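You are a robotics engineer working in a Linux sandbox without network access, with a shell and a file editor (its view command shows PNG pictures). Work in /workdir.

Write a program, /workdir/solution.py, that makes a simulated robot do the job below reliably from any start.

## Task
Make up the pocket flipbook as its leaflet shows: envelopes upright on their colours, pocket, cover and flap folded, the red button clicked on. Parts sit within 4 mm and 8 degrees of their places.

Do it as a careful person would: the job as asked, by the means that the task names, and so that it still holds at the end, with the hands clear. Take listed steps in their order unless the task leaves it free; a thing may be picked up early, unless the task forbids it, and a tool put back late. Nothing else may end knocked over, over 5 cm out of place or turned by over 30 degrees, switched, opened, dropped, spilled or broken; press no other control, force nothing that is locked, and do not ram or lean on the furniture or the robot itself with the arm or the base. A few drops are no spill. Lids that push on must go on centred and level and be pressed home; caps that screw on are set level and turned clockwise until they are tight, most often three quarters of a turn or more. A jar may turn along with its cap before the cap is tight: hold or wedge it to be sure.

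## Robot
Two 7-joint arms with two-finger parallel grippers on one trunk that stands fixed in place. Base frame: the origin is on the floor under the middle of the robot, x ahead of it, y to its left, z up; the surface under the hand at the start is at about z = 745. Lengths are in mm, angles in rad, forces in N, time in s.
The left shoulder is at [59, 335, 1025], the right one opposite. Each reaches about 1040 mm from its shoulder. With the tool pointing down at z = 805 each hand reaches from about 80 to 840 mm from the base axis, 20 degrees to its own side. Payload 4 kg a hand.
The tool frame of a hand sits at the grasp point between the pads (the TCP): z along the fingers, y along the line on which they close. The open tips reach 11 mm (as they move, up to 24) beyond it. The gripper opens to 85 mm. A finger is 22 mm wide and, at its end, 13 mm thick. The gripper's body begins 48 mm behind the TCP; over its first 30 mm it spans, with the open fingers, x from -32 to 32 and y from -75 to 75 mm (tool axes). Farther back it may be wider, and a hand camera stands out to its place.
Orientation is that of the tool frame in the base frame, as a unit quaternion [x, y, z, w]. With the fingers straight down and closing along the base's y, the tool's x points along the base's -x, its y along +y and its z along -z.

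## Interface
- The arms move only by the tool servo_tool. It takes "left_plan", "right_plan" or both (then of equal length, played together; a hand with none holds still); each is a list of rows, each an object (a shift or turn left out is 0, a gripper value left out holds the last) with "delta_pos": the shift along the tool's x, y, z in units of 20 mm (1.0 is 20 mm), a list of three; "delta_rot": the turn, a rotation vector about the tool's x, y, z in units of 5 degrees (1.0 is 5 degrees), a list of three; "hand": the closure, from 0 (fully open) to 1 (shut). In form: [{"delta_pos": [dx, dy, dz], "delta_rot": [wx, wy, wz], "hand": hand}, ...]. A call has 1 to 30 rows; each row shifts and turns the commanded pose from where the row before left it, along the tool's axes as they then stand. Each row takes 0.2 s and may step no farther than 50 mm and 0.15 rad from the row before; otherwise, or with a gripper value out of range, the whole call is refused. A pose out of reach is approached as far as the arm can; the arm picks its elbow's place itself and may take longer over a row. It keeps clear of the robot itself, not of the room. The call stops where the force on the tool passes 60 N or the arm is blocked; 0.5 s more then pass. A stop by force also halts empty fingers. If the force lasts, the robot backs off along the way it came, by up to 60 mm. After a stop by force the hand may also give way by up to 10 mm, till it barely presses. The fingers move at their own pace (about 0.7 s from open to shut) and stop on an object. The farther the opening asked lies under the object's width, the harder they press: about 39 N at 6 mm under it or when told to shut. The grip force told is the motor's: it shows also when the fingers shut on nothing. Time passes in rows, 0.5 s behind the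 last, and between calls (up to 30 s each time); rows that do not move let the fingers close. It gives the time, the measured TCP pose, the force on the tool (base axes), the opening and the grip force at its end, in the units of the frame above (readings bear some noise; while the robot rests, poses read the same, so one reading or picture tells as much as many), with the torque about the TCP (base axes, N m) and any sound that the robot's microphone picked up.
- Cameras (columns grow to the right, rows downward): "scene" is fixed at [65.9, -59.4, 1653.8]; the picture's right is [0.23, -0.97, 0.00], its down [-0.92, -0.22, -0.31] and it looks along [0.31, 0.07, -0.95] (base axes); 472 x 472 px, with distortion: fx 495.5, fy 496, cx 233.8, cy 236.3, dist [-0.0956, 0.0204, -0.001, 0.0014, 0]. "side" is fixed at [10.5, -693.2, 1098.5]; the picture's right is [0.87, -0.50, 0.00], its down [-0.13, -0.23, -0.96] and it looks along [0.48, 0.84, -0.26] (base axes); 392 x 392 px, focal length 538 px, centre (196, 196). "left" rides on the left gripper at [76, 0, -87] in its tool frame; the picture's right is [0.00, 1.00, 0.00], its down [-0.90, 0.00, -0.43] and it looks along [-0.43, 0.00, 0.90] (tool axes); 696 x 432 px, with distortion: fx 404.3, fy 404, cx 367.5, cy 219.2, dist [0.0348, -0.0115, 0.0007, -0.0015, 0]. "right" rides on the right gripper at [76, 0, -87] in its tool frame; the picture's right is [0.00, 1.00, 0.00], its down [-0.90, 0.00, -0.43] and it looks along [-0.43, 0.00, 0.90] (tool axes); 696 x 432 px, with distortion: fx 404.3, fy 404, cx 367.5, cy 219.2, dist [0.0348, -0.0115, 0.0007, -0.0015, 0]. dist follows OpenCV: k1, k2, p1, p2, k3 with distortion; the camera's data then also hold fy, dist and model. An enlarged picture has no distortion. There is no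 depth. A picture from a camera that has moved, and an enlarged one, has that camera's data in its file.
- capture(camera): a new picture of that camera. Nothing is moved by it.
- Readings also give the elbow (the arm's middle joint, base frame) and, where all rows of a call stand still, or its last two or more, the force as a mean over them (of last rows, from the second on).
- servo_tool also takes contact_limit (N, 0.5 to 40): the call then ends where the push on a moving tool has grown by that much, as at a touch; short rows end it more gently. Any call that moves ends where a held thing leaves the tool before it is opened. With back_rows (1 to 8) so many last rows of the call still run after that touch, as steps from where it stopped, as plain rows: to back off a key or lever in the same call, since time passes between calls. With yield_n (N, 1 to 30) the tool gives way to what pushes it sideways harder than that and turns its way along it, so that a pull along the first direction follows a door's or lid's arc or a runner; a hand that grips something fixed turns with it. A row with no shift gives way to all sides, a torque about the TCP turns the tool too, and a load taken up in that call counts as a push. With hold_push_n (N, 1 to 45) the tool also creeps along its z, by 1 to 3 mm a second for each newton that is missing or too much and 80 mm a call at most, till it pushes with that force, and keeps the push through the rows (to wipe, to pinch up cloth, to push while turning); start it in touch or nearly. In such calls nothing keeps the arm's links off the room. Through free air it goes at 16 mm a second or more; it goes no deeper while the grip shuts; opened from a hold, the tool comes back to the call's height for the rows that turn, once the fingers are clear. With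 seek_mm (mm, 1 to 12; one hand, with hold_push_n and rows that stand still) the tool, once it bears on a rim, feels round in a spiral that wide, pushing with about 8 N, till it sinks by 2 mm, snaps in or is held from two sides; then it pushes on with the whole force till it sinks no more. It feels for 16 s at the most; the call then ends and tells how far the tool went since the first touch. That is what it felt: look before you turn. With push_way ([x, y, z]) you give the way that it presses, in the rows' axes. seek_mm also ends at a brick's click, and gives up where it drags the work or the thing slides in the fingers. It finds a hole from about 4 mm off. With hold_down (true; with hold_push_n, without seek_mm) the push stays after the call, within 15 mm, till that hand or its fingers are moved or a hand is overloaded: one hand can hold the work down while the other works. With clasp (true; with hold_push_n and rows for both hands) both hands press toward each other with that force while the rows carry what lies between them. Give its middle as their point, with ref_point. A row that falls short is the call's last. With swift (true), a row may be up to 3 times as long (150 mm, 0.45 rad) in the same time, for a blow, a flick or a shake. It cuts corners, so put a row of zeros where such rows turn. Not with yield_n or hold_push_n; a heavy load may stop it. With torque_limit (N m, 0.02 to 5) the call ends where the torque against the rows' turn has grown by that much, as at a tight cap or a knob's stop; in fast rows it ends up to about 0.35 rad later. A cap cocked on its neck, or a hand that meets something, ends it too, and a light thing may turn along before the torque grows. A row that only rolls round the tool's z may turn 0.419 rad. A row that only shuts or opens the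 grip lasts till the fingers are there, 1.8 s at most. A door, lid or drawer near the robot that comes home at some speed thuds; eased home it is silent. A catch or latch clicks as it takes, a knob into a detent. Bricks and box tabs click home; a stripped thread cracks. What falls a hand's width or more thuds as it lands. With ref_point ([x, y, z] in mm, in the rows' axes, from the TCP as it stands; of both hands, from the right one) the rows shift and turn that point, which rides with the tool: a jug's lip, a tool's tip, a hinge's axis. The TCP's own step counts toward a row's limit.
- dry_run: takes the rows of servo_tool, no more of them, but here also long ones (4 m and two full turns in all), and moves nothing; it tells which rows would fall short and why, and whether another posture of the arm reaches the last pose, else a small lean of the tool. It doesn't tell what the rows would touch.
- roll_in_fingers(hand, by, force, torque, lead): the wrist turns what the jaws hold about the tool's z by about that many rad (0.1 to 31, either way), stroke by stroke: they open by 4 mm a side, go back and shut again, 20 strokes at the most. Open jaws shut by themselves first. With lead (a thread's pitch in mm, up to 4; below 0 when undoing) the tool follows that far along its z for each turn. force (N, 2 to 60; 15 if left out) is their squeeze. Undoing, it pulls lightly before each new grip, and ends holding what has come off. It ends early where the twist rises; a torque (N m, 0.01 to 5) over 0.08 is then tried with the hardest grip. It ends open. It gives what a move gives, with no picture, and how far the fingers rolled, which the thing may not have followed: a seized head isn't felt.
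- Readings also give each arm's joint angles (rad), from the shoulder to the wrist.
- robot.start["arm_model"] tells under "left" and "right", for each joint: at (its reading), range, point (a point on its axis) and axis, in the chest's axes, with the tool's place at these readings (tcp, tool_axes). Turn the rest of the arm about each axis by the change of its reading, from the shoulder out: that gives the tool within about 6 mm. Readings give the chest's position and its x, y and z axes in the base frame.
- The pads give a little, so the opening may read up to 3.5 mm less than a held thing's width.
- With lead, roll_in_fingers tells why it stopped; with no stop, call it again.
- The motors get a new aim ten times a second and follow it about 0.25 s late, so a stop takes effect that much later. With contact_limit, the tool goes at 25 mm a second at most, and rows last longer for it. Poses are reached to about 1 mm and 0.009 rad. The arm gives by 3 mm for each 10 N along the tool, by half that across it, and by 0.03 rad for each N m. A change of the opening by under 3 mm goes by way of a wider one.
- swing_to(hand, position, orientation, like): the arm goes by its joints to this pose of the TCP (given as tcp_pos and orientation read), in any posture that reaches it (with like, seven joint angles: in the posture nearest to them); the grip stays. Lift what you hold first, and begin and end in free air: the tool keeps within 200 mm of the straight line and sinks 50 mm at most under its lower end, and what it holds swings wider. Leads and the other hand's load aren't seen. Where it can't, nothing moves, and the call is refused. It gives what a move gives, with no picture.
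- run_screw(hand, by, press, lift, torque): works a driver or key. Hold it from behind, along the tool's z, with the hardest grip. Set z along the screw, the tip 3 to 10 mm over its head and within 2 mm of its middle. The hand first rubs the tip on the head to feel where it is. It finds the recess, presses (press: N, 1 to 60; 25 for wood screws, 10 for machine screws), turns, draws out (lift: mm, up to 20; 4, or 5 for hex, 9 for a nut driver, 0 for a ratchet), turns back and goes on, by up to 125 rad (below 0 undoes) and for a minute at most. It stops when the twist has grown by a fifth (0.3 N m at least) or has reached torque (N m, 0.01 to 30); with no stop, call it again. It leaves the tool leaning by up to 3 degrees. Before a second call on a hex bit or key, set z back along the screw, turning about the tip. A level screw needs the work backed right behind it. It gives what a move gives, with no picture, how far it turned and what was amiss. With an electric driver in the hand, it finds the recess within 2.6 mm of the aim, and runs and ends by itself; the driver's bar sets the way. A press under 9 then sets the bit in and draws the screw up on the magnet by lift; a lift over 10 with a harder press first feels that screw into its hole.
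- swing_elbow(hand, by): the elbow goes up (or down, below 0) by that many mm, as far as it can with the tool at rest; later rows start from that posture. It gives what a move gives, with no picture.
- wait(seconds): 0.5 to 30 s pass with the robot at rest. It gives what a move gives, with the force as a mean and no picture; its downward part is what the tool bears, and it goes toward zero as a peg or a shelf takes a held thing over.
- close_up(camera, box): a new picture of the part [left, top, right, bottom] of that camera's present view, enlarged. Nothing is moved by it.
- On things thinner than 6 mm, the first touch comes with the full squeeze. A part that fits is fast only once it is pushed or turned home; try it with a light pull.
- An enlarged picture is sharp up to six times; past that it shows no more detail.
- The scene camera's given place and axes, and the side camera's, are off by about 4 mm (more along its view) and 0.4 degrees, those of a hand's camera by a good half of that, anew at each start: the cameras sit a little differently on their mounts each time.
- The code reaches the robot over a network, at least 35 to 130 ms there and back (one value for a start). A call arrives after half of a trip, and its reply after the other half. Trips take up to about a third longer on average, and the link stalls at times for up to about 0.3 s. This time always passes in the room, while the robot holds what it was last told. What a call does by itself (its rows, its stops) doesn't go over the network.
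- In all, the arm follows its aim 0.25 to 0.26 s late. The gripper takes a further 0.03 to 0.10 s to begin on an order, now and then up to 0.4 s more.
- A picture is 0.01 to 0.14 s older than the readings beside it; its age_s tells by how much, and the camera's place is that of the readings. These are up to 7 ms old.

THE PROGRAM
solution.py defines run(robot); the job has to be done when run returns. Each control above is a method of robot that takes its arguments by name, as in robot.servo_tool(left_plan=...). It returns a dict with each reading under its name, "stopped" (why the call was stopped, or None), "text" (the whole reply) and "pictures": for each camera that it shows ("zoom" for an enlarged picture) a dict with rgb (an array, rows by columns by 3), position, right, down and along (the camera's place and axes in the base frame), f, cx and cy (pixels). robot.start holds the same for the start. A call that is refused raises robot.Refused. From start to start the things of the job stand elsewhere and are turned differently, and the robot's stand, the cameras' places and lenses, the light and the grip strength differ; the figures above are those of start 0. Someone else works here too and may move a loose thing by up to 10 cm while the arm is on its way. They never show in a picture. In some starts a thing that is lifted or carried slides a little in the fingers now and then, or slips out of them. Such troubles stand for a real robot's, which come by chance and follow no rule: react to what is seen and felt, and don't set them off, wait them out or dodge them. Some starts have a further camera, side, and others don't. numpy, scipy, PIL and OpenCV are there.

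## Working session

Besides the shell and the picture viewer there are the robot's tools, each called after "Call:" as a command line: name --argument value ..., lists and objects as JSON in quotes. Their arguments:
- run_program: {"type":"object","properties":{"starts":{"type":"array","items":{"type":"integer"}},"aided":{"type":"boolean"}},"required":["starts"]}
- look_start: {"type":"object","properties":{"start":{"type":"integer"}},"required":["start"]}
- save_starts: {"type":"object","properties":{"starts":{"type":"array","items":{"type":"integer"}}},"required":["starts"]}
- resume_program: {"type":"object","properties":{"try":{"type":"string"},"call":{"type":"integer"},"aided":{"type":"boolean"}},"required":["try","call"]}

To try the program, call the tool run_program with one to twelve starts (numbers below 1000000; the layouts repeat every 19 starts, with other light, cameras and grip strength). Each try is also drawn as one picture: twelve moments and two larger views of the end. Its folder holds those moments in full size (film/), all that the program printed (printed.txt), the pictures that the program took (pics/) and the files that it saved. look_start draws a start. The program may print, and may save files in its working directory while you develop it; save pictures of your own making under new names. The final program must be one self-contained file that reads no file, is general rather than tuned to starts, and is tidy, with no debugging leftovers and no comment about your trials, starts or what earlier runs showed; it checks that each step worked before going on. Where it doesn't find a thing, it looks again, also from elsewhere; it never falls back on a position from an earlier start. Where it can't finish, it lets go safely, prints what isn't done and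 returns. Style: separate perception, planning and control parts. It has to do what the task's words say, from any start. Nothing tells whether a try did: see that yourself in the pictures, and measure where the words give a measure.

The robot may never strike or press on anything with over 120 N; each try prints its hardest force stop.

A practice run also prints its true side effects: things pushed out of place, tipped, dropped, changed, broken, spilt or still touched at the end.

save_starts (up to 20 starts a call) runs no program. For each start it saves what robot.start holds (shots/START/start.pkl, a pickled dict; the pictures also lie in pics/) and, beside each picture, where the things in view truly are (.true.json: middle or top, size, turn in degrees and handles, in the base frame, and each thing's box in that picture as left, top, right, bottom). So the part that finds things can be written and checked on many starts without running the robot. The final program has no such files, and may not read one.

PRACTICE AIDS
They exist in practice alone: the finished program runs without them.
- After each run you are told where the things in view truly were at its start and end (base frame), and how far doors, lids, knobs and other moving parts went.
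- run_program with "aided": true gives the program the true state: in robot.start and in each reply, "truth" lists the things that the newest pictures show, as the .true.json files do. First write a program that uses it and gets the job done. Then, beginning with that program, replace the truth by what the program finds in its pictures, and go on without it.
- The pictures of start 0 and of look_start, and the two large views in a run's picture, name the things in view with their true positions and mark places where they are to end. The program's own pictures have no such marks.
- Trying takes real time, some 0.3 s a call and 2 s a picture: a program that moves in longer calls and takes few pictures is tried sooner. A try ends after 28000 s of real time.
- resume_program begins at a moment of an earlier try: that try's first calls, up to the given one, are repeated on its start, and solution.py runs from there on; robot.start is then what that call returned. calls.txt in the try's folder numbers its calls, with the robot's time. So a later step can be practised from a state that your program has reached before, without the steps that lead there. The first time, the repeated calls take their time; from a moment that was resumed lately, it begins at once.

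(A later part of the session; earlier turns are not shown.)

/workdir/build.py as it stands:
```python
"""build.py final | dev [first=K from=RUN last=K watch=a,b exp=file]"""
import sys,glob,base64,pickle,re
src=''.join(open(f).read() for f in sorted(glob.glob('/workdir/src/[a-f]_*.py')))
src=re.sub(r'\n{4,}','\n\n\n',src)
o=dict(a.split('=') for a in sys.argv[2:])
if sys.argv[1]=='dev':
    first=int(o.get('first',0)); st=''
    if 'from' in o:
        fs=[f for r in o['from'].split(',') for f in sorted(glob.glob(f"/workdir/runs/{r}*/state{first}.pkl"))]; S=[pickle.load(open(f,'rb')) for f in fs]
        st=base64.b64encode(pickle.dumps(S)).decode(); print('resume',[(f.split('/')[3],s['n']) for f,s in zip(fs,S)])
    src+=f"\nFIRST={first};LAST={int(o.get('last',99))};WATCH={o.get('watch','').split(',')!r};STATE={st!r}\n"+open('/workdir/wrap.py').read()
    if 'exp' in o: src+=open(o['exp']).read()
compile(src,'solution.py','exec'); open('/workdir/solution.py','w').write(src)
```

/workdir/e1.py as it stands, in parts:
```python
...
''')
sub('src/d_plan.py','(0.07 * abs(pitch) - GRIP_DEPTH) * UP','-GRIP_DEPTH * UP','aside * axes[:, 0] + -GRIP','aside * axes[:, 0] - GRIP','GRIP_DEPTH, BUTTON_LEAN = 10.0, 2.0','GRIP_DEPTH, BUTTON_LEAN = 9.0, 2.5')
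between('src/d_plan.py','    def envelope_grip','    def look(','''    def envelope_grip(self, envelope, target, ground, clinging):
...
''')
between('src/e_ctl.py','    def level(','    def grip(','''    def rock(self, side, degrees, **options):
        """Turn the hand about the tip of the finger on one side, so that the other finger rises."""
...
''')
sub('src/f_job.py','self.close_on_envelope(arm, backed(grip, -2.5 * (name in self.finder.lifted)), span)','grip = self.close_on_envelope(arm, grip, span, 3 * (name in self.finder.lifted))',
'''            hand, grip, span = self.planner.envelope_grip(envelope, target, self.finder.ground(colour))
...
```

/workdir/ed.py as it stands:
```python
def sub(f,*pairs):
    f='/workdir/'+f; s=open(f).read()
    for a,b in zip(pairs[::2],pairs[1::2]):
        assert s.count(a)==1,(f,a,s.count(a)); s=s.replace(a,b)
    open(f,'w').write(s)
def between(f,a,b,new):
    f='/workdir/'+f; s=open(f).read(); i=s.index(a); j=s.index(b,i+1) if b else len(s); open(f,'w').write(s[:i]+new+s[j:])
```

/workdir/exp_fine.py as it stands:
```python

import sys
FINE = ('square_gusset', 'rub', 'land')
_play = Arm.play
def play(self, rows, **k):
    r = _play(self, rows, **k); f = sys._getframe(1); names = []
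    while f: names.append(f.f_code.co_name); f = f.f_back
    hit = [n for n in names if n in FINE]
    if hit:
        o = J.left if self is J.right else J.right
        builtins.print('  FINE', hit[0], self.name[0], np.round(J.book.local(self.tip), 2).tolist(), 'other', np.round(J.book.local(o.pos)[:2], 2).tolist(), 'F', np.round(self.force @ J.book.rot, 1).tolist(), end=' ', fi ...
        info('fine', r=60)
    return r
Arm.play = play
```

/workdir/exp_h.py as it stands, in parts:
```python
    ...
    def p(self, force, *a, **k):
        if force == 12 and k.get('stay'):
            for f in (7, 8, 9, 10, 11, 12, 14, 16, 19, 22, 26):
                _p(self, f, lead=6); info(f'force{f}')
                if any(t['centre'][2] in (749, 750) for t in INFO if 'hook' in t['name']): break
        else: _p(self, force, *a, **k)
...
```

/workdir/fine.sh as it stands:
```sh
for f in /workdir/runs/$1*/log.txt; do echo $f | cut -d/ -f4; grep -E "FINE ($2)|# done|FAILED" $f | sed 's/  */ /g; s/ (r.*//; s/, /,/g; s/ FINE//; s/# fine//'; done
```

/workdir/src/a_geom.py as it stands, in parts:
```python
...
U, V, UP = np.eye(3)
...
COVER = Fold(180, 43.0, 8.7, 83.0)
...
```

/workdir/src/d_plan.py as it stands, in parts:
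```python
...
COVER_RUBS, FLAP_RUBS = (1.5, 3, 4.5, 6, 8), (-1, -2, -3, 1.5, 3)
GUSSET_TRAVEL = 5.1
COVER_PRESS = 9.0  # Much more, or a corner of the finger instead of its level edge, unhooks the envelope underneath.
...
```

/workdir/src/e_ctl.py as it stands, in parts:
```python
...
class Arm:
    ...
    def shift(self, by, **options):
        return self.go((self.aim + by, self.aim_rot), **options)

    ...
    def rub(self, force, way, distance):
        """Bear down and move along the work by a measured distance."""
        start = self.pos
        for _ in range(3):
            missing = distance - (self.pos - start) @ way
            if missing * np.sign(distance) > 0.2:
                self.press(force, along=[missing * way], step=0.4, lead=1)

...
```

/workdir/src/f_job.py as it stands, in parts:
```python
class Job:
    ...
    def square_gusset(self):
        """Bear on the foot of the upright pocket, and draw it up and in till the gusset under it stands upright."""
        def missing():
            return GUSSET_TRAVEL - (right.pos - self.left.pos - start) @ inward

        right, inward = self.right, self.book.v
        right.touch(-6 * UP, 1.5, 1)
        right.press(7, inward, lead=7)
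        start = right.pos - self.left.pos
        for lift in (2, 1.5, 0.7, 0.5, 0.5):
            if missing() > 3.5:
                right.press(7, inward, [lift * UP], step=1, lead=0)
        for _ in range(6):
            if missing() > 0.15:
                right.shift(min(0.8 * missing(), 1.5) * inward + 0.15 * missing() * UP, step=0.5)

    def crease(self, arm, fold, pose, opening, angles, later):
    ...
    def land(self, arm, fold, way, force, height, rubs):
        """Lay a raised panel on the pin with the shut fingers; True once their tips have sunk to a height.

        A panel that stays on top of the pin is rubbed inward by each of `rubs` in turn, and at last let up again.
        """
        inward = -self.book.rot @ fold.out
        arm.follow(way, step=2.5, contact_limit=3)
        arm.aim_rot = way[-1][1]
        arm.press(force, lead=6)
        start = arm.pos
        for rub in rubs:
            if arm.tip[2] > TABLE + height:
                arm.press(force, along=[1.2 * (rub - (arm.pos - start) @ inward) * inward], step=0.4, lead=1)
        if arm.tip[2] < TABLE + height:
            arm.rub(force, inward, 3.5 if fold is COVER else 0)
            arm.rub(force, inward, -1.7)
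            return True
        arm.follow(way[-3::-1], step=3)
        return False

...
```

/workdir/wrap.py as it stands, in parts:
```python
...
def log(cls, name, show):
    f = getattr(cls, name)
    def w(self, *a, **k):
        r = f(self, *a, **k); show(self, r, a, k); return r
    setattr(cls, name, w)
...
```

```bash
cd /workdir && sh fine.sh 080 "square_gusset|rub" | cut -c1-150
```

```text
080_start131
 square_gusset r [33.46,-79.34,0.59] other [-7.32,34.91] F [-0.1,-0.8,0.2]  g10 p75 s0 c4 w0 f22 [ 1.1 -0.1 0. ] -0.4 0
 square_gusset r [33.81,-70.82,0.58] other [-6.68,36.5] F [1.0,-6.0,0.3]  g12 p93 s0 c4 w0 f22 [1.6 2.1 0. ] -0.4 0
 square_gusset r [33.91,-70.38,0.98] other [-6.63,36.72] F [0.7,-5.5,0.2]  g18 p88 s0 c4 w0 f22 [1.6 2.1 0. ] -0.4 0
 square_gusset r [34.01,-69.12,2.88] other [-6.65,36.82] F [1.0,-4.9,-0.1]  g52 p53 s0 c4 w0 f22 [1.6 2.1 0. ] -0.4 0
 square_gusset r [33.85,-68.03,3.88] other [-6.56,36.84] F [1.7,-3.5,0.7]  g68 p37 s0 c4 w0 f22 [1.6 2.1 0. ] -0.4 0
 square_gusset r [33.89,-66.06,4.28] other [-6.56,36.84] F [-0.2,-4.7,0.9]  g90 p15 s0 c4 w0 f22 [1.6 2.1 0. ] -0.4 0
 square_gusset r [33.87,-65.97,4.28] other [-6.56,36.84] F [0.5,-4.7,0.4]  g93 p13 s0 c4 w0 f22 [1.6 2.1 0. ] -0.4 0
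 square_gusset r [33.84,-65.87,4.38] other [-6.58,36.94] F [0.1,-4.4,-1.6]  g94 p11 s0 c4 w0 f22 [1.6 2.1 0. ] -0.4 0
 square_gusset r [34.17,-65.07,4.48] other [-6.51,37.06] F [-0.1,-4.9,-2.3]  g99 p6 s0 c4 w0 f22 [1.6 2.1 0. ] 0.6 0
 # done6 g103 p78 s0 c4 w0 f22 [ 0.2 -0.5 0. ] 0.3 0
 rub l [-5.29,41.85,9.98] other [77.21,19.34] F [-4.9,-0.5,8.1]  g104 p75 s100 c80 w0 f-0 [ 4.3 -0.5 0. ] 0.3 0
 rub l [-4.25,42.2,10.28] other [77.21,19.34] F [-3.7,-1.1,6.3]  g104 p75 s100 c80 w0 f-0 [ 4.3 -0.5 0. ] 0.3 0
 rub l [-3.66,42.33,10.08] other [77.21,19.34] F [-4.8,-0.8,7.6]  g104 p75 s100 c80 w0 f-0 [ 4.3 -0.5 0. ] 0.3 0
 rub l [-3.76,42.31,10.28] other [77.21,19.34] F [0.1,0.9,6.2]  g104 p75 s100 c80 w0 f-0 [ 4.3 -0.5 0. ] 0.3 0
 rub l [-4.07,42.34,10.18] other [77.11,19.32] F [2.3,1.0,6.2]  g104 p75 s98 c82 w0 f-0 [ 4.3 -0.5 0. ] 0.3 0
 rub l [-4.76,42.18,10.18] other [77.11,19.32] F [1.9,0.6,7.5]  g104 p75 s94 c86 w0 f-0 [ 4.3 -0.5 0. ] 0.3 0
 # done7 g104 p75 s93 c87 w0 f-0 [ 4.3 -0.5 -1. ] 0.3 0
 rub r [22.77,-36.42,12.42] other [-16.18,42.77] F [-1.4,0.2,6.6]  g104 p75 s94 c87 w98 f83 [-0.4 -0.8 -1. ] -0.7 0
 rub r [23.52,-36.55,12.42] other [-15.84,42.65] F [-3.0,-1.0,5.5]  g104 p75 s94 c87 w97 f84 [ 0.5 -0.6 -1. ] -0.7 0
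 rub r [24.49,-36.32,12.52] other [-15.52,42.62] F [-2.5,-0.1,6.6]  g104 p75 s94 c86 w95 f86 [ 0.5 -0.6 -1. ] -0.7 0
 # done8 g104 p75 s94 c86 w95 f86 [ 0.5 -0.6 -1. ] -0.7 0
 # done9 g104 p75 s91 c89 w98 f83 [ 2.5 -0.1 -1. ] -0.7 0
 # done10 [ 3.2 -3. 0. ] -0.7 0
080_start135
 square_gusset r [32.63,-78.69,0.58] other [-7.71,34.86] F [-0.1,0.5,0.0]  g10 p75 s0 c4 w0 f22 [0.3 0.2 0. ] 0.2 0
 square_gusset r [33.17,-71.88,0.58] other [-7.62,34.97] F [0.1,-5.6,1.2]  g10 p96 s0 c4 w0 f22 [0.3 0.2 0. ] 0.2 0
 square_gusset r [33.19,-71.17,1.28] other [-7.05,35.33] F [0.5,-3.9,0.1]  g18 p88 s0 c4 w0 f22 [1.1 1.3 0. ] 0.2 0
 square_gusset r [33.04,-69.78,3.58] other [-7.07,35.43] F [1.9,-5.2,0.2]  g54 p51 s0 c4 w0 f22 [1.1 1.3 0. ] 0.2 0
 square_gusset r [33.32,-68.65,4.28] other [-6.97,35.44] F [1.3,-4.6,2.5]  g69 p37 s0 c4 w0 f22 [1.1 1.3 0. ] 0.2 0
 square_gusset r [33.07,-66.36,4.48] other [-6.97,35.44] F [0.9,-4.7,1.4]  g98 p7 s0 c4 w0 f22 [1.1 1.3 0. ] 0.2 0
 # done6 g97 p84 s0 c4 w0 f22 [-0.2 -0.1 0. ] 0.3 0
 rub l [-6.66,42.16,10.18] other [76.03,18.28] F [-4.7,0.1,7.6]  g97 p83 s100 c80 w0 f-0 [1.8 0.1 0. ] 0.3 0
 rub l [-5.05,42.14,10.38] other [76.03,18.28] F [-4.0,-0.0,6.7]  g97 p83 s100 c80 w0 f-0 [1.8 0.1 0. ] 0.3 0
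 rub l [-5.14,42.13,10.48] other [76.03,18.28] F [-0.8,0.6,6.2]  g97 p83 s100 c80 w0 f-0 [1.8 0.1 0. ] 0.3 0
 rub l [-5.84,42.05,10.18] other [76.03,18.28] F [1.3,-0.4,7.0]  g97 p83 s97 c83 w0 f-0 [1.8 0.1 0. ] 0.3 0
 rub l [-7.04,42.02,10.28] other [76.03,18.28] F [2.3,1.1,6.9]  g97 p83 s89 c91 w0 f-0 [1.8 0.1 0. ] 0.3 0
 # done7 g97 p83 s89 c91 w0 f-0 [ 1.8 0.1 -1. ] 0.3 0
 rub r [23.84,-37.35,12.42] other [-16.01,42.22] F [-1.6,0.1,6.5]  g97 p83 s89 c91 w98 f83 [-0.4 -1.2 -1. ] -0.7 0
 rub r [24.86,-37.44,12.72] other [-15.62,42.26] F [-2.1,-0.0,5.6]  g97 p83 s89 c91 w97 f84 [-0.4 -1.2 -1. ] -0.7 0
 # done8 g97 p83 s89 c91 w96 f85 [ 0.6 -1.1 0. ] -0.7 0
 # done9 g97 p83 s88 c92 w98 f83 [ 0.6 -1.1 0. ] 0.3 0
 # done10 [ 0.8 -2.1 0. ] -0.7 0
080_start136
 square_gusset r [32.4,-78.78,0.68] other [-6.99,35.87] F [-0.4,-0.9,-0.6]  g10 p74 s0 c4 w0 f18 [1.4 0.9 0. ] -0.4 0
 square_gusset r [32.58,-71.67,0.68] other [-6.75,36.25] F [0.4,-6.9,2.0]  g12 p94 s0 c4 w0 f18 [1.4 0.9 0. ] 0.6 0
 square_gusset r [32.97,-70.81,1.38] other [-6.73,36.55] F [2.7,-5.1,0.0]  g25 p81 s0 c4 w0 f18 [1.4 0.9 0. ] 0.6 0
 square_gusset r [32.96,-69.8,2.88] other [-6.73,36.55] F [0.7,-4.9,1.3]  g49 p57 s0 c4 w0 f18 [1.4 0.9 0. ] 0.6 0
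 square_gusset r [33.0,-68.3,4.28] other [-6.73,36.55] F [1.5,-4.2,1.4]  g74 p31 s0 c4 w0 f18 [1.4 0.9 0. ] 0.6 0
 square_gusset r [32.94,-66.79,4.18] other [-6.62,36.64] F [0.5,-4.2,-0.7]  g92 p13 s0 c4 w0 f18 [1.4 0.9 0. ] 0.6 0
 square_gusset r [32.97,-66.49,4.18] other [-6.62,36.64] F [1.0,-3.7,-1.2]  g95 p10 s1 c4 w0 f18 [1.4 0.9 0. ] 0.6 0
 square_gusset r [32.98,-66.39,4.18] other [-6.62,36.64] F [0.7,-5.0,-0.5]  g96 p9 s1 c4 w0 f18 [1.4 0.9 0. ] 0.6 0
 square_gusset r [32.94,-65.78,4.38] other [-6.62,36.64] F [1.6,-4.3,-0.6]  g103 p2 s1 c4 w0 f18 [1.4 0.9 0. ] 0.6 0
 # done6 g116 p64 s1 c4 w0 f18 [-0.5 0.4 0. ] 0.5 0
 rub l [-7.11,42.11,10.18] other [76.8,18.51] F [-4.1,-1.1,7.7]  g115 p64 s100 c80 w0 f-0 [3.5 0. 0. ] 0.5 0
 rub l [-5.66,42.57,10.38] other [76.8,18.51] F [-4.8,-0.4,7.0]  g115 p64 s100 c80 w0 f-0 [3.5 0. 0. ] 0.5 0
 rub l [-5.25,42.63,10.38] other [76.8,18.51] F [-4.1,-0.4,5.3]  g115 p64 s100 c80 w0 f-0 [3.5 0. 0. ] 0.5 0
 rub l [-5.14,42.72,10.28] other [76.81,18.61] F [-0.8,0.1,6.7]  g115 p64 s100 c80 w0 f-0 [3.5 0. 0. ] -0.5 0
 rub l [-5.24,42.73,10.28] other [76.81,18.61] F [0.2,1.0,6.2]  g115 p64 s100 c80 w0 f-0 [3.5 0. 0. ] -0.5 0
 rub l [-7.15,42.71,10.18] other [76.71,18.62] F [0.2,0.6,7.7]  g116 p64 s90 c91 w0 f-0 [3.5 0. 0. ] 0.5 0
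 # done7 g116 p64 s90 c91 w0 f-0 [ 3.5 0. -1. ] -0.5 0
 rub r [23.24,-37.88,12.72] other [-16.37,43.37] F [-0.1,-0.3,5.5]  g116 p64 s91 c90 w98 f83 [-0.5 -0.3 -1. ] -1.5 0
 rub r [23.94,-37.95,12.42] other [-16.18,43.25] F [-1.7,0.7,6.3]  g116 p64 s91 c90 w97 f84 [-0.5 -0.3 -1. ] -1.5 0
 rub r [24.45,-37.8,12.42] other [-15.97,43.33] F [-1.5,-0.2,6.4]  g116 p64 s91 c90 w97 f84 [ 0.5 -0.4 -1. ] -1.5 0
 # done8 g116 p64 s91 c90 w97 f84 [ 0.5 -0.4 0. ] -0.5 0
 # done9 g116 p64 s90 c90 w98 f83 [ 1.5 -0.5 -1. ] -0.5 0
 # done10 [ 1.4 -1.5 0. ] -0.5 0
080_start143
 square_gusset r [33.01,-78.76,0.56] other [-7.33,35.24] F [0.3,-0.1,0.2]  g10 p74 s0 c4 w0 f22 [0.7 0.5 0. ] -0.6 0
 square_gusset r [33.15,-72.08,0.68] other [-7.33,35.24] F [-1.2,-7.5,1.7]  g12 p94 s0 c4 w0 f22 [0.7 0.5 0. ] -0.6 0
 square_gusset r [33.59,-71.83,1.48] other [-6.87,35.81] F [0.5,-5.1,-1.1]  g20 p86 s0 c4 w0 f22 [0.7 0.5 0. ] -0.6 0
 square_gusset r [33.48,-70.27,3.28] other [-6.87,35.81] F [0.0,-5.2,0.3]  g53 p53 s0 c4 w0 f22 [0.7 0.5 0. ] -0.6 0
 square_gusset r [33.51,-68.87,3.98] other [-6.87,35.81] F [-0.1,-4.4,0.0]  g73 p33 s0 c4 w0 f22 [0.7 0.5 0. ] -0.6 0
 square_gusset r [33.61,-67.07,4.08] other [-6.83,35.9] F [0.2,-4.5,0.1]  g96 p10 s0 c4 w0 f22 [0.7 0.5 0. ] -0.6 0
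 square_gusset r [33.71,-66.57,4.08] other [-6.83,35.9] F [1.2,-4.3,-0.6]  g103 p2 s0 c4 w0 f22 [0.7 0.5 0. ] -0.6 0
 square_gusset r [33.75,-66.48,4.08] other [-6.83,35.9] F [1.4,-4.0,-0.9]  g104 p1 s0 c4 w0 f22 [0.7 0.5 0. ] -0.6 0
 square_gusset r [33.66,-66.44,4.08] other [-6.83,35.9] F [1.7,-3.9,-1.0]  g105 p0 s0 c4 w0 f22 [0.7 0.5 0. ] -0.6 0
 # done6 g116 p64 s0 c4 w1 f22 [0.7 0.5 0. ] -0.6 0
 rub l [-6.32,41.54,10.28] other [76.88,18.8] F [-2.1,1.2,5.7]  g117 p62 s98 c82 w0 f-0 [ 4.4 -1. 0. ] 0.4 0
 rub l [-5.96,41.61,10.28] other [76.88,18.8] F [-2.5,1.6,6.3]  g117 p62 s100 c80 w0 f-0 [ 4.4 -1. 0. ] 0.4 0
 rub l [-5.83,41.66,10.18] other [76.88,18.8] F [-4.7,0.3,7.5]  g117 p62 s100 c80 w0 f-0 [ 4.4 -1. 0. ] 0.4 0
 rub l [-5.96,41.61,10.28] other [76.91,18.89] F [0.4,1.3,5.8]  g117 p62 s100 c80 w0 f-0 [ 4.4 -1. 0. ] 0.4 0
 rub l [-6.5,41.62,10.38] other [76.91,18.89] F [1.7,1.8,6.1]  g117 p62 s96 c84 w0 f-0 [ 4.4 -1. 0. ] 0.4 0
 rub l [-6.99,41.5,10.18] other [76.91,18.89] F [-0.2,0.6,8.3]  g117 p62 s93 c87 w0 f-0 [ 4.4 -1. 0. ] 0.4 0
 # done7 g117 p62 s93 c88 w0 f-0 [ 4.4 -1. -1. ] 0.4 0
 rub r [21.97,-36.67,12.52] other [-16.62,44.57] F [-0.6,0.1,6.7]  g117 p62 s94 c86 w98 f83 [ 1.2 0.6 -1. ] -0.6 0
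 rub r [22.64,-36.62,12.42] other [-16.34,44.46] F [-2.1,-0.0,6.0]  g117 p62 s94 c86 w97 f84 [ 1.2 0.6 -1. ] -0.6 0
 rub r [23.59,-36.69,12.52] other [-16.16,44.38] F [-2.3,0.4,6.3]  g117 p62 s94 c86 w96 f85 [ 2.2 0.2 -1. ] -0.6 0
 # done8 g117 p62 s95 c85 w95 f86 [2.2 0.2 0. ] 0.4 0
 # done9 g117 p62 s92 c88 w98 f83 [ 3.5 0.8 -1. ] 0.4 0
 # done10 [ 4.5 -1.8 0. ] -0.6 0
```

```bash
cd /workdir && python - <<'E'
from ed import *
sub('src/f_job.py','''            if missing() > 3.5:
''','''            if missing() > 2.9:
''','''            if missing() > 0.15:
                right.shift(min(0.8 * missing(), 1.5) * inward + 0.15 * missing() * UP, step=0.5)
''','''            if missing() > 0.25:
                right.shift(min(0.65 * missing(), 1.5) * inward + 0.2 * missing() * UP, step=0.5)
''',
'''            arm.rub(force, inward, 3.5 if fold is COVER else 0)
            arm.rub(force, inward, -1.7)
''','''            for distance in (3.5, -2) if fold is COVER else (-5, 0.7):
                arm.rub(force, inward, distance)
''')
sub('src/d_plan.py','GUSSET_TRAVEL = 5.1','GUSSET_TRAVEL = 4.4')
sub('src/e_ctl.py','along=[missing * way], step=0.4, lead=1)','along=[missing * way], step=0.8, lead=1)')
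E
python build.py dev exp=exp_fine.py
```

```text
(no output)
```

Call:
run_program --starts '[133,134,137,138]' --aided true

```text
start 133: the program ran to its end; ended at 571 s after 343 calls; force stops 0; side effects: none; picture: runs/081_start133/film.png
truly, at the start (base frame, mm): scored flipbook middle [326.0, 0.0, 755.0], turned -69.0 degrees; hook-backed envelope middle [450.0, 196.0, 759.0], turned -83.0 degrees; hook-backed envelope middle [347.0, -198.0, 759.0], turned -85.0 degrees; hook-backed envelope middle [432.0, -190.0, 759.0], turned -85.0 degrees; hook-backed envelope middle [365.0, 186.0, 759.0], turned -83.0 degrees; closure button middle [485.0, 4.0, 751.0], turned -83.0 degrees; envelope rest middle [390.0, -194.0, 751.0], turned 5.0 degrees; envelope rest middle [407.0, 191.0, 751.0], turned 7.0 degrees; snowy roof middle [372.0, 298.0, 775.0], turned -90.0 degrees; window wall middle [469.0, 330.0, 780.0], turned -90.0 degrees; tall fir half middle [531.0, 310.0, 797.0], turned -90.0 degrees; scored flipbook closure flap middle [351.0, -66.0, 752.0], turned to 22.0 degrees (shut 90.0, open 0.0); pocket flipbook leaflet middle [636.0, 41.0, 878.0], turned -89.0 degrees; scored flipbook cover middle [292.0, 87.0, 751.0], turned to 6.9 degrees (shut 90.0, open 0.0); scored flipbook wing middle [344.0, -45.0, 746.0], turned to -0.0 degrees (shut 90.0, open 0.0); gable wall middle [531.0, 394.0, 806.0], turned -90.0 degrees
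truly, at the end (base frame, mm): scored flipbook middle [348.0, -18.0, 755.0], turned -77.0 degrees; hook-backed envelope middle [378.0, -9.0, 753.0], turned 103.0 degrees; hook-backed envelope middle [318.0, -24.0, 753.0], turned 103.0 degrees; hook-backed envelope middle [377.0, -10.0, 748.0], turned -77.0 degrees; hook-backed envelope middle [318.0, -24.0, 748.0], turned -77.0 degrees; closure button middle [352.0, -36.0, 764.0], turned -25.0 degrees; door wall middle [469.0, 498.0, 796.0], turned -90.0 degrees; short fir half middle [469.0, 414.0, 785.0], turned -90.0 degrees; snowy roof middle [372.0, 298.0, 775.0], turned -90.0 degrees; village base middle [300.0, 530.0, 754.0], turned -90.0 degrees; window wall middle [469.0, 330.0, 780.0], turned -90.0 degrees; gable wall middle [531.0, 394.0, 806.0], turned -90.0 degrees; battery tea light middle [270.0, 305.0, 763.0], turned -90.0 degrees; window wall middle [531.0, 478.0, 790.0], turned -90.0 degrees; tall fir half middle [531.0, 310.0, 797.0], turned -90.0 degrees; card holder middle [500.0, 530.0, 752.0], turned -90.0 degrees
truly, parts that move: scored flipbook closure flap turns from 90 (shut) to 0 (open) degrees: 22 at the start, -0.2 to 92.8 on the way, 87.4 at the end; scored flipbook cover turns from 90 (shut) to 0 (open) degrees: 6.9 at the start, 2.8 to 106.8 on the way, 92.2 at the end; scored flipbook wing turns from 90 (shut) to 0 (open) degrees: -0 at the start, -2 to 103.4 on the way, 91.7 at the end; scored flipbook spine turns from 90 (shut) to 0 (open) degrees: -0 at the start, -3.2 to 99.8 on the way, 87.4 at the end; scored flipbook gusset turns from 90 (shut) to 0 (open) degrees: -0 at the start, -0 to 105.6 on the way, 100.7 at the end; scored flipbook pocket turns from 90 (shut) to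 0 (open) degrees: 20 at the start, 8 to 95.5 on the way, 78 at the end
ALL DONE 343 571.0

start 134: the program ran to its end; ended at 586 s after 344 calls; force stops 0; side effects: none; picture: runs/081_start134/film.png
truly, at the start (base frame, mm): scored flipbook middle [380.0, -39.0, 755.0], turned -78.0 degrees; hook-backed envelope middle [354.0, 173.0, 759.0], turned -82.0 degrees; hook-backed envelope middle [367.0, -174.0, 759.0], turned -81.0 degrees; hook-backed envelope middle [452.0, -160.0, 759.0], turned -81.0 degrees; hook-backed envelope middle [269.0, 162.0, 759.0], turned -82.0 degrees; closure button middle [488.0, -29.0, 751.0], turned -103.0 degrees; envelope rest middle [409.0, -167.0, 751.0], turned 9.0 degrees; scored flipbook closure flap middle [395.0, -108.0, 752.0], turned to 22.0 degrees (shut 90.0, open 0.0); snowy roof middle [372.0, 298.0, 775.0], turned -90.0 degrees; tall fir half middle [531.0, 310.0, 797.0], turned -90.0 degrees; window wall middle [469.0, 330.0, 780.0], turned -90.0 degrees; pocket flipbook leaflet middle [643.0, 15.0, 878.0], turned -89.0 degrees; scored flipbook cover middle [362.0, 52.0, 751.0], turned to 6.9 degrees (shut 90.0, open 0.0); scored flipbook wing middle [390.0, -87.0, 746.0], turned to -0.0 degrees (shut 90.0, open 0.0); envelope rest middle [312.0, 168.0, 751.0], turned 8.0 degrees; scored flipbook spine middle [371.0, 8.0, 746.0], turned to -0.0 degrees (shut 90.0, open 0.0)
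truly, at the end (base frame, mm): scored flipbook middle [379.0, -30.0, 755.0], turned -84.0 degrees; hook-backed envelope middle [409.0, -24.0, 753.0], turned 95.0 degrees; hook-backed envelope middle [350.0, -30.0, 753.0], turned 96.0 degrees; hook-backed envelope middle [410.0, -25.0, 748.0], turned -85.0 degrees; hook-backed envelope middle [349.0, -33.0, 748.0], turned -85.0 degrees; closure button middle [381.0, -49.0, 764.0], turned -158.0 degrees; short fir half middle [469.0, 414.0, 785.0], turned -90.0 degrees; door wall middle [469.0, 498.0, 796.0], turned -90.0 degrees; snowy roof middle [372.0, 298.0, 775.0], turned -90.0 degrees; village base middle [300.0, 530.0, 754.0], turned -90.0 degrees; window wall middle [469.0, 330.0, 780.0], turned -90.0 degrees; battery tea light middle [270.0, 305.0, 763.0], turned -90.0 degrees; gable wall middle [531.0, 394.0, 806.0], turned -90.0 degrees; window wall middle [469.0, 582.0, 790.0], turned -90.0 degrees; window wall middle [531.0, 478.0, 790.0], turned -90.0 degrees; tall fir half middle [531.0, 310.0, 797.0], turned -90.0 degrees
truly, parts that move: scored flipbook closure flap turns from 90 (shut) to 0 (open) degrees: 22 at the start, -0.2 to 91.8 on the way, 87 at the end; scored flipbook cover turns from 90 (shut) to 0 (open) degrees: 6.9 at the start, 2.8 to 116.3 on the way, 95.6 at the end; scored flipbook wing turns from 90 (shut) to 0 (open) degrees: -0 at the start, -2 to 98.5 on the way, 92.1 at the end; scored flipbook spine turns from 90 (shut) to 0 (open) degrees: -0 at the start, -3.2 to 99.8 on the way, 84.1 at the end; scored flipbook gusset turns from 90 (shut) to 0 (open) degrees: -0 at the start, -0 to 102.5 on the way, 98.3 at the end; scored flipbook pocket turns from 90 (shut) to 0 (open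) degrees: 20 at the start, 11.2 to 93.3 on the way, 80.3 at the end
ALL DONE 344 585.6

start 137: the program ran to its end; ended at 582 s after 363 calls; force stops 0; side effects: none; picture: runs/081_start137/film.png
truly, at the start (base frame, mm): scored flipbook middle [521.0, -45.0, 755.0], turned -111.0 degrees; hook-backed envelope middle [748.0, 43.0, 759.0], turned -132.0 degrees; hook-backed envelope middle [397.0, -134.0, 759.0], turned -134.0 degrees; hook-backed envelope middle [459.0, -194.0, 759.0], turned -134.0 degrees; hook-backed envelope middle [684.0, 101.0, 759.0], turned -132.0 degrees; closure button middle [407.0, -9.0, 751.0], turned 132.0 degrees; envelope rest middle [428.0, -164.0, 751.0], turned -44.0 degrees; scored flipbook cover middle [554.0, 42.0, 751.0], turned to 6.9 degrees (shut 90.0, open 0.0); battery tea light middle [689.0, 237.0, 763.0], turned -135.0 degrees; scored flipbook closure flap middle [496.0, -111.0, 752.0], turned to 22.0 degrees (shut 90.0, open 0.0); pocket flipbook leaflet middle [744.0, -286.0, 878.0], turned -134.0 degrees; scored flipbook wing middle [504.0, -91.0, 746.0], turned to -0.0 degrees (shut 90.0, open 0.0); scored flipbook spine middle [538.0, -1.0, 746.0], turned to -0.0 degrees (shut 90.0, open 0.0); snowy roof middle [757.0, 160.0, 775.0], turned -135.0 degrees; scored flipbook gusset middle [462.0, -23.0, 746.0], turned to -0.0 degrees (shut 90.0, open 0.0); scored flipbook pocket middle [443.0, -28.0, 751.0], turned to 20.0 degrees (shut 90.0, open 0.0)
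truly, at the end (base frame, mm): scored flipbook middle [520.0, -48.0, 755.0], turned -111.0 degrees; hook-backed envelope middle [550.0, -57.0, 753.0], turned 69.0 degrees; hook-backed envelope middle [492.0, -36.0, 753.0], turned 69.0 degrees; hook-backed envelope middle [550.0, -58.0, 748.0], turned -111.0 degrees; hook-backed envelope middle [490.0, -37.0, 748.0], turned -111.0 degrees; closure button middle [513.0, -66.0, 764.0], turned 96.0 degrees; envelope rest middle [428.0, -164.0, 751.0], turned -44.0 degrees
truly, parts that move: scored flipbook cover turns from 90 (shut) to 0 (open) degrees: 6.9 at the start, 2.9 to 99.8 on the way, 94.5 at the end; scored flipbook closure flap turns from 90 (shut) to 0 (open) degrees: 22 at the start, -0.1 to 91.5 on the way, 88.2 at the end; scored flipbook wing turns from 90 (shut) to 0 (open) degrees: -0 at the start, -2.2 to 99.4 on the way, 90.8 at the end; scored flipbook spine turns from 90 (shut) to 0 (open) degrees: -0 at the start, -3.2 to 99.8 on the way, 85.1 at the end; scored flipbook gusset turns from 90 (shut) to 0 (open) degrees: -0 at the start, -0 to 104.7 on the way, 101.4 at the end; scored flipbook pocket turns from 90 (shut) to 0 (open) degrees: 20 at the start, 8.4 to 94.7 on the way, 77.3 at the end
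ALL DONE 363 582.0

start 138: the program ran to its end; ended at 570 s after 352 calls; force stops 0; side effects: none; picture: runs/081_start138/film.png
truly, at the start (base frame, mm): scored flipbook middle [381.0, -38.0, 755.0], turned -96.0 degrees; hook-backed envelope middle [412.0, 212.0, 759.0], turned -87.0 degrees; hook-backed envelope middle [297.0, -158.0, 759.0], turned -106.0 degrees; hook-backed envelope middle [379.0, -182.0, 759.0], turned -106.0 degrees; hook-backed envelope middle [326.0, 207.0, 759.0], turned -87.0 degrees; closure button middle [276.0, 118.0, 751.0], turned 149.0 degrees; tall fir half middle [531.0, 310.0, 797.0], turned -90.0 degrees; pocket flipbook leaflet middle [608.0, 22.0, 878.0], turned -77.0 degrees; window wall middle [469.0, 330.0, 780.0], turned -90.0 degrees; envelope rest middle [338.0, -170.0, 751.0], turned -16.0 degrees; scored flipbook closure flap middle [374.0, -108.0, 752.0], turned to 22.0 degrees (shut 90.0, open 0.0); gable wall middle [531.0, 394.0, 806.0], turned -90.0 degrees; scored flipbook wing middle [376.0, -86.0, 746.0], turned to -0.0 degrees (shut 90.0, open 0.0); snowy roof middle [372.0, 298.0, 775.0], turned -90.0 degrees; envelope rest middle [369.0, 210.0, 751.0], turned 3.0 degrees; scored flipbook cover middle [391.0, 55.0, 751.0], turned to 6.9 degrees (shut 90.0, open 0.0)
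truly, at the end (base frame, mm): scored flipbook middle [382.0, -31.0, 755.0], turned -97.0 degrees; hook-backed envelope middle [413.0, -32.0, 753.0], turned 84.0 degrees; hook-backed envelope middle [352.0, -25.0, 753.0], turned 84.0 degrees; hook-backed envelope middle [415.0, -35.0, 748.0], turned -97.0 degrees; hook-backed envelope middle [354.0, -28.0, 748.0], turned -97.0 degrees; closure button middle [380.0, -50.0, 764.0], turned 113.0 degrees; door wall middle [469.0, 498.0, 796.0], turned -90.0 degrees; short fir half middle [469.0, 414.0, 785.0], turned -90.0 degrees; snowy roof middle [372.0, 298.0, 775.0], turned -90.0 degrees; village base middle [300.0, 530.0, 754.0], turned -90.0 degrees; window wall middle [469.0, 330.0, 780.0], turned -90.0 degrees; gable wall middle [531.0, 394.0, 806.0], turned -90.0 degrees; battery tea light middle [270.0, 305.0, 763.0], turned -90.0 degrees; window wall middle [469.0, 582.0, 790.0], turned -90.0 degrees; window wall middle [531.0, 478.0, 790.0], turned -90.0 degrees; tall fir half middle [531.0, 310.0, 797.0], turned -90.0 degrees
truly, parts that move: scored flipbook closure flap turns from 90 (shut) to 0 (open) degrees: 22 at the start, -0.1 to 90.7 on the way, 81.1 at the end; scored flipbook wing turns from 90 (shut) to 0 (open) degrees: -0 at the start, -2 to 106.1 on the way, 97.7 at the end; scored flipbook cover turns from 90 (shut) to 0 (open) degrees: 6.9 at the start, 2.8 to 116 on the way, 98.4 at the end; scored flipbook spine turns from 90 (shut) to 0 (open) degrees: -0 at the start, -3.2 to 99.9 on the way, 81.3 at the end; scored flipbook gusset turns from 90 (shut) to 0 (open) degrees: -0 at the start, -0 to 99.3 on the way, 97.7 at the end; scored flipbook pocket turns from 90 (shut) to 0 (open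) degrees: 20 at the start, 5.8 to 94.7 on the way, 81.1 at the end
ALL DONE 352 570.0
```

```bash
cd /workdir && sh fine.sh 081 "square_gusset|rub r" | cut -c1-150
```

```text
081_start133
 square_gusset r [32.23,-78.87,0.48] other [-8.0,35.12] F [0.4,-0.7,1.4]  g10 p75 s0 c3 w1 f22 [ 1.1 -0.1 0. ] -0.1 0
 square_gusset r [31.15,-72.38,0.58] other [-7.78,35.17] F [-0.1,-6.7,1.6]  g10 p96 s0 c4 w1 f22 [ 1.1 -0.1 0. ] -0.1 0
 square_gusset r [31.48,-71.84,1.58] other [-7.73,35.37] F [0.4,-6.6,0.2]  g23 p83 s0 c4 w1 f22 [ 1.1 -0.1 0. ] -0.1 0
 square_gusset r [31.68,-70.96,3.18] other [-7.61,35.44] F [-0.6,-5.3,1.6]  g52 p53 s0 c4 w1 f22 [ 1.1 -0.1 0. ] -0.1 0
 square_gusset r [31.44,-69.36,4.18] other [-7.61,35.44] F [-0.4,-4.6,1.3]  g75 p30 s0 c4 w1 f22 [ 1.1 -0.1 0. ] -0.1 0
 square_gusset r [31.43,-68.54,4.48] other [-7.61,35.44] F [-1.4,-3.3,1.2]  g83 p22 s0 c4 w1 f22 [ 1.1 -0.1 0. ] -0.1 0
 square_gusset r [31.53,-67.23,4.58] other [-7.52,35.42] F [-0.4,-4.1,-1.4]  g97 p8 s0 c4 w1 f22 [ 1.1 -0.1 0. ] -0.1 0
 # done6 g99 p82 s0 c4 w1 f22 [ 0.2 -0.5 0. ] -0.3 0
 # done7 g101 p79 s89 c91 w0 f-0 [ 2.2 -1. -1. ] 0.7 0
 rub r [25.01,-36.92,12.62] other [-15.36,43.28] F [-3.5,-0.8,5.9]  g101 p79 s90 c90 w93 f88 [ 0.9 0.1 -1. ] -0.3 0
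 rub r [27.58,-36.91,12.72] other [-15.07,43.21] F [-2.2,0.4,3.7]  g101 p79 s90 c90 w90 f92 [ 1.8 -0.1 -1. ] -0.3 0
 rub r [28.33,-36.78,12.72] other [-15.07,43.21] F [-2.3,-0.7,6.1]  g101 p79 s90 c90 w88 f93 [ 1.8 -0.1 -1. ] -0.3 0
 rub r [28.31,-36.87,12.62] other [-15.19,43.14] F [0.1,1.0,6.3]  g101 p79 s90 c90 w88 f93 [ 1.8 -0.1 -1. ] -0.3 0
 rub r [27.6,-36.81,12.42] other [-15.58,43.23] F [2.5,-0.9,7.3]  g101 p79 s90 c90 w89 f92 [ 0.9 0.1 -1. ] -0.3 0
 # done8 g101 p79 s89 c91 w90 f91 [0.9 0.1 0. ] -0.3 0
 # done9 g101 p79 s88 c93 w92 f90 [0.9 0.1 0. ] -0.3 0
 # done10 [ 0.2 -2.8 0. ] -0.3 0
081_start134
 square_gusset r [33.76,-79.33,0.28] other [-7.79,34.57] F [-0.3,-0.2,-0.5]  g10 p74 s0 c4 w0 f22 [0.9 0.2 0. ] 0.5 0
 square_gusset r [33.61,-71.87,0.38] other [-7.79,34.57] F [-0.4,-6.8,3.7]  g13 p93 s0 c4 w0 f22 [0.9 0.2 0. ] 0.5 0
 square_gusset r [33.54,-71.56,1.58] other [-7.7,34.46] F [-0.3,-6.5,0.2]  g28 p78 s0 c4 w0 f22 [0.9 0.2 0. ] 0.5 0
 square_gusset r [33.69,-69.97,3.48] other [-7.69,34.56] F [0.4,-5.2,0.1]  g61 p44 s0 c4 w0 f22 [0.9 0.2 0. ] 0.5 0
 square_gusset r [33.64,-67.35,4.28] other [-7.69,34.56] F [1.9,-3.3,2.2]  g94 p11 s0 c4 w0 f22 [0.9 0.2 0. ] 0.5 0
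 # done6 g96 p85 s0 c4 w0 f22 [0.4 0.2 0. ] 0.4 0
 # done7 g98 p81 s88 c92 w0 f-0 [ 3.4 -0.1 -1. ] 0.4 0
 rub r [25.42,-36.98,12.62] other [-16.36,42.02] F [-2.8,-0.6,7.1]  g98 p81 s87 c93 w95 f86 [ 0.4 0.4 -1. ] -0.6 0
 rub r [27.94,-36.93,12.52] other [-16.06,41.99] F [-2.6,-1.8,6.7]  g98 p81 s87 c93 w91 f90 [ 1.4 0.3 -1. ] -0.6 0
 rub r [28.55,-36.79,12.52] other [-16.06,41.99] F [-2.4,-0.3,6.4]  g98 p81 s87 c93 w89 f92 [ 1.4 0.3 -1. ] 0.4 0
 rub r [28.56,-36.69,12.42] other [-16.15,42.1] F [0.3,-0.5,6.8]  g98 p81 s87 c93 w89 f92 [ 1.4 0.3 -1. ] 0.4 0
 rub r [28.17,-36.55,12.42] other [-16.45,42.13] F [2.0,-0.2,7.0]  g98 p81 s87 c94 w90 f92 [ 1.4 0.3 -1. ] 0.4 0
 # done8 g98 p81 s86 c94 w90 f91 [0.4 0.4 0. ] 0.4 0
 # done9 g98 p81 s84 c96 w92 f89 [1.4 0.3 0. ] 0.4 0
 # done10 [ 1.2 -1.7 0. ] 0.4 0
081_start137
 square_gusset r [33.37,-78.78,0.58] other [-7.61,35.71] F [0.2,0.1,0.5]  g10 p75 s0 c4 w0 f22 [1.8 0.3 0. ] -0.3 0
 square_gusset r [33.28,-70.36,0.68] other [-7.43,37.49] F [-0.3,-4.9,1.0]  g10 p95 s0 c4 w0 f22 [2.1 2.5 0. ] -0.3 0
 square_gusset r [33.54,-69.62,1.08] other [-7.32,38.06] F [2.0,-5.8,-1.3]  g15 p90 s0 c4 w0 f22 [2.1 2.5 0. ] 0.7 0
 square_gusset r [33.68,-68.29,3.08] other [-7.52,38.31] F [0.5,-4.8,0.6]  g51 p54 s0 c4 w0 f22 [2.1 2.5 0. ] 0.7 0
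 square_gusset r [33.33,-66.81,4.08] other [-7.52,38.31] F [1.7,-5.3,0.4]  g75 p30 s0 c4 w0 f22 [2.1 2.5 0. ] 0.7 0
 square_gusset r [33.6,-65.54,4.28] other [-7.52,38.31] F [0.9,-4.1,-1.4]  g86 p18 s0 c4 w0 f22 [2.1 2.5 0. ] 0.7 0
 square_gusset r [33.6,-65.54,4.38] other [-7.56,38.4] F [0.8,-5.2,-0.8]  g87 p17 s0 c4 w0 f22 [2.1 2.5 0. ] 0.7 0
 square_gusset r [33.56,-65.44,4.28] other [-7.47,38.44] F [-0.7,-2.9,0.6]  g88 p16 s0 c4 w0 f22 [2.1 2.5 0. ] 0.7 0
 square_gusset r [33.56,-65.44,4.28] other [-7.47,38.44] F [0.4,-3.7,0.3]  g88 p16 s0 c4 w0 f22 [2.1 2.5 0. ] 0.7 0
 square_gusset r [33.44,-64.85,4.58] other [-7.47,38.44] F [0.0,-4.3,-1.6]  g96 p8 s0 c4 w0 f22 [2.1 2.5 0. ] 0.7 0
 # done6 g100 p81 s0 c4 w0 f22 [-0.5 0.5 0. ] 0.5 0
 # done7 g102 p78 s86 c94 w0 f-0 [ 3. -0.3 -1. ] -0.5 0
 rub r [25.79,-35.93,12.52] other [-19.74,44.15] F [-1.8,0.6,6.6]  g102 p78 s85 c95 w95 f86 [ 0.4 0.2 -1. ] -0.5 0
 rub r [28.02,-36.17,12.72] other [-19.36,43.98] F [-3.5,-1.1,6.1]  g102 p78 s86 c95 w92 f89 [ 0.4 0.2 -1. ] -0.5 0
 rub r [28.9,-35.95,12.72] other [-19.23,43.92] F [-2.3,-0.0,5.2]  g102 p78 s86 c95 w90 f91 [ 1.4 0.6 -1. ] -0.5 0
 rub r [29.21,-35.93,12.72] other [-19.14,43.95] F [-1.3,0.5,5.7]  g102 p78 s86 c95 w90 f92 [ 1.4 0.6 -1. ] -0.5 0
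 rub r [29.05,-35.78,12.62] other [-19.36,43.98] F [0.5,-0.3,6.2]  g102 p78 s86 c95 w90 f91 [ 1.4 0.6 -1. ] -0.5 0
 rub r [28.6,-35.73,12.62] other [-19.71,44.06] F [0.1,-0.5,6.7]  g102 p78 s85 c95 w90 f91 [ 0.4 0.2 -1. ] -0.5 0
 # done8 g102 p78 s85 c96 w91 f90 [0.1 1.2 0. ] -0.5 0
 # done9 g102 p78 s84 c96 w92 f90 [0.1 1.2 0. ] -0.5 0
 # done10 [ 0.5 -2.9 0. ] -0.5 0
081_start138
 square_gusset r [31.84,-77.69,0.49] other [-7.37,35.47] F [0.0,-0.1,-0.1]  g10 p77 s0 c4 w0 f22 [ 2.1 -0.7 0. ] 0.1 0
 square_gusset r [32.64,-71.79,0.78] other [-7.05,36.21] F [-0.2,-6.0,1.3]  g11 p95 s0 c4 w0 f22 [2. 0.3 0. ] 0.1 0
 square_gusset r [32.81,-71.47,1.28] other [-6.98,36.52] F [-0.2,-5.8,-1.7]  g20 p85 s0 c4 w0 f22 [2. 0.3 0. ] 0.1 0
 square_gusset r [32.94,-69.95,3.38] other [-6.99,36.62] F [-0.4,-5.1,0.4]  g53 p52 s0 c4 w0 f22 [1.9 1.3 0. ] 0.1 0
 square_gusset r [32.97,-69.24,4.08] other [-6.89,36.63] F [1.2,-3.7,0.6]  g68 p37 s0 c4 w0 f22 [1.9 1.3 0. ] 0.1 0
 square_gusset r [32.9,-67.64,4.58] other [-6.89,36.63] F [-0.6,-4.4,1.0]  g88 p17 s0 c4 w0 f22 [1.9 1.3 0. ] 0.1 0
 square_gusset r [32.8,-66.74,4.58] other [-6.89,36.63] F [0.6,-4.4,0.5]  g99 p6 s0 c4 w0 f22 [1.9 1.3 0. ] 0.1 0
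 # done6 g98 p83 s0 c4 w0 f22 [0.8 0. 0. ] -0.1 0
 # done7 g98 p82 s88 c92 w0 f-0 [ 3.7 0.3 -1. ] -0.1 0
 rub r [26.48,-38.11,12.52] other [-14.47,41.88] F [-2.2,-0.2,5.6]  g98 p82 s87 c93 w94 f86 [ 1.5 -0.1 -1. ] -1.1 0
 rub r [28.82,-38.37,12.52] other [-14.16,41.81] F [-3.6,-0.4,5.3]  g98 p82 s87 c93 w92 f90 [ 2.5 -0. -1. ] -1.1 0
 rub r [29.61,-38.29,12.62] other [-14.06,41.82] F [-0.5,-0.8,6.2]  g98 p82 s87 c93 w90 f91 [ 2.5 -0. -1. ] -1.1 0
 rub r [29.39,-38.11,12.72] other [-14.27,41.9] F [-0.4,0.5,4.7]  g98 p82 s87 c93 w90 f90 [ 2.5 -0. -1. ] -1.1 0
 rub r [28.7,-38.18,12.62] other [-14.68,41.96] F [2.0,-1.0,5.2]  g98 p82 s87 c94 w92 f88 [ 1.5 -0.1 -1. ] -1.1 0
 # done8 g98 p82 s84 c96 w95 f86 [ 1.5 -0.1 0. ] -1.1 0
 # done9 g98 p82 s81 c99 w98 f83 [1.4 0.9 0. ] -0.1 0
 # done10 [ 1.7 -2.1 0. ] -1.1 0
```

```bash
cd /workdir && python - <<'E'
from ed import *
sub('src/f_job.py','''            if missing() > 2.9:
''','''            if missing() > 2.8:
''','''            if missing() > 0.25:
                right.shift(min(0.65 * missing(), 1.5) * inward + 0.2 * missing() * UP, step=0.5)
''','''            if missing() > 0.6:
                right.shift(missing() * (0.5 * inward + 0.25 * UP), step=0.5)
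''',
'''(3.5, -2) if fold is COVER else (-5, 0.7)''','''(3.5, -1.3) if fold is COVER else (-7,)''')
sub('src/d_plan.py','GUSSET_TRAVEL = 4.4','GUSSET_TRAVEL = 4.2')
E
cat > hs.sh <<'E'
# hinge summary: last gusset-squaring state, and the states after each step
for f in /workdir/runs/$1*/log.txt; do echo $(echo $f | cut -d/ -f4) sq $(grep "FINE square_gusset" $f | tail -1 | grep -o "g[0-9]* p[-0-9]*") $(grep -hE "# done[6789] |FAILED" $f | sed 's/\[.*//; s/#//; s/done//; s/ [wf]-*[0-9] / /; s/ s0 c[0-9].*//'); done
E
python build.py dev exp=exp_fine.py
```

```text
(no output)
```

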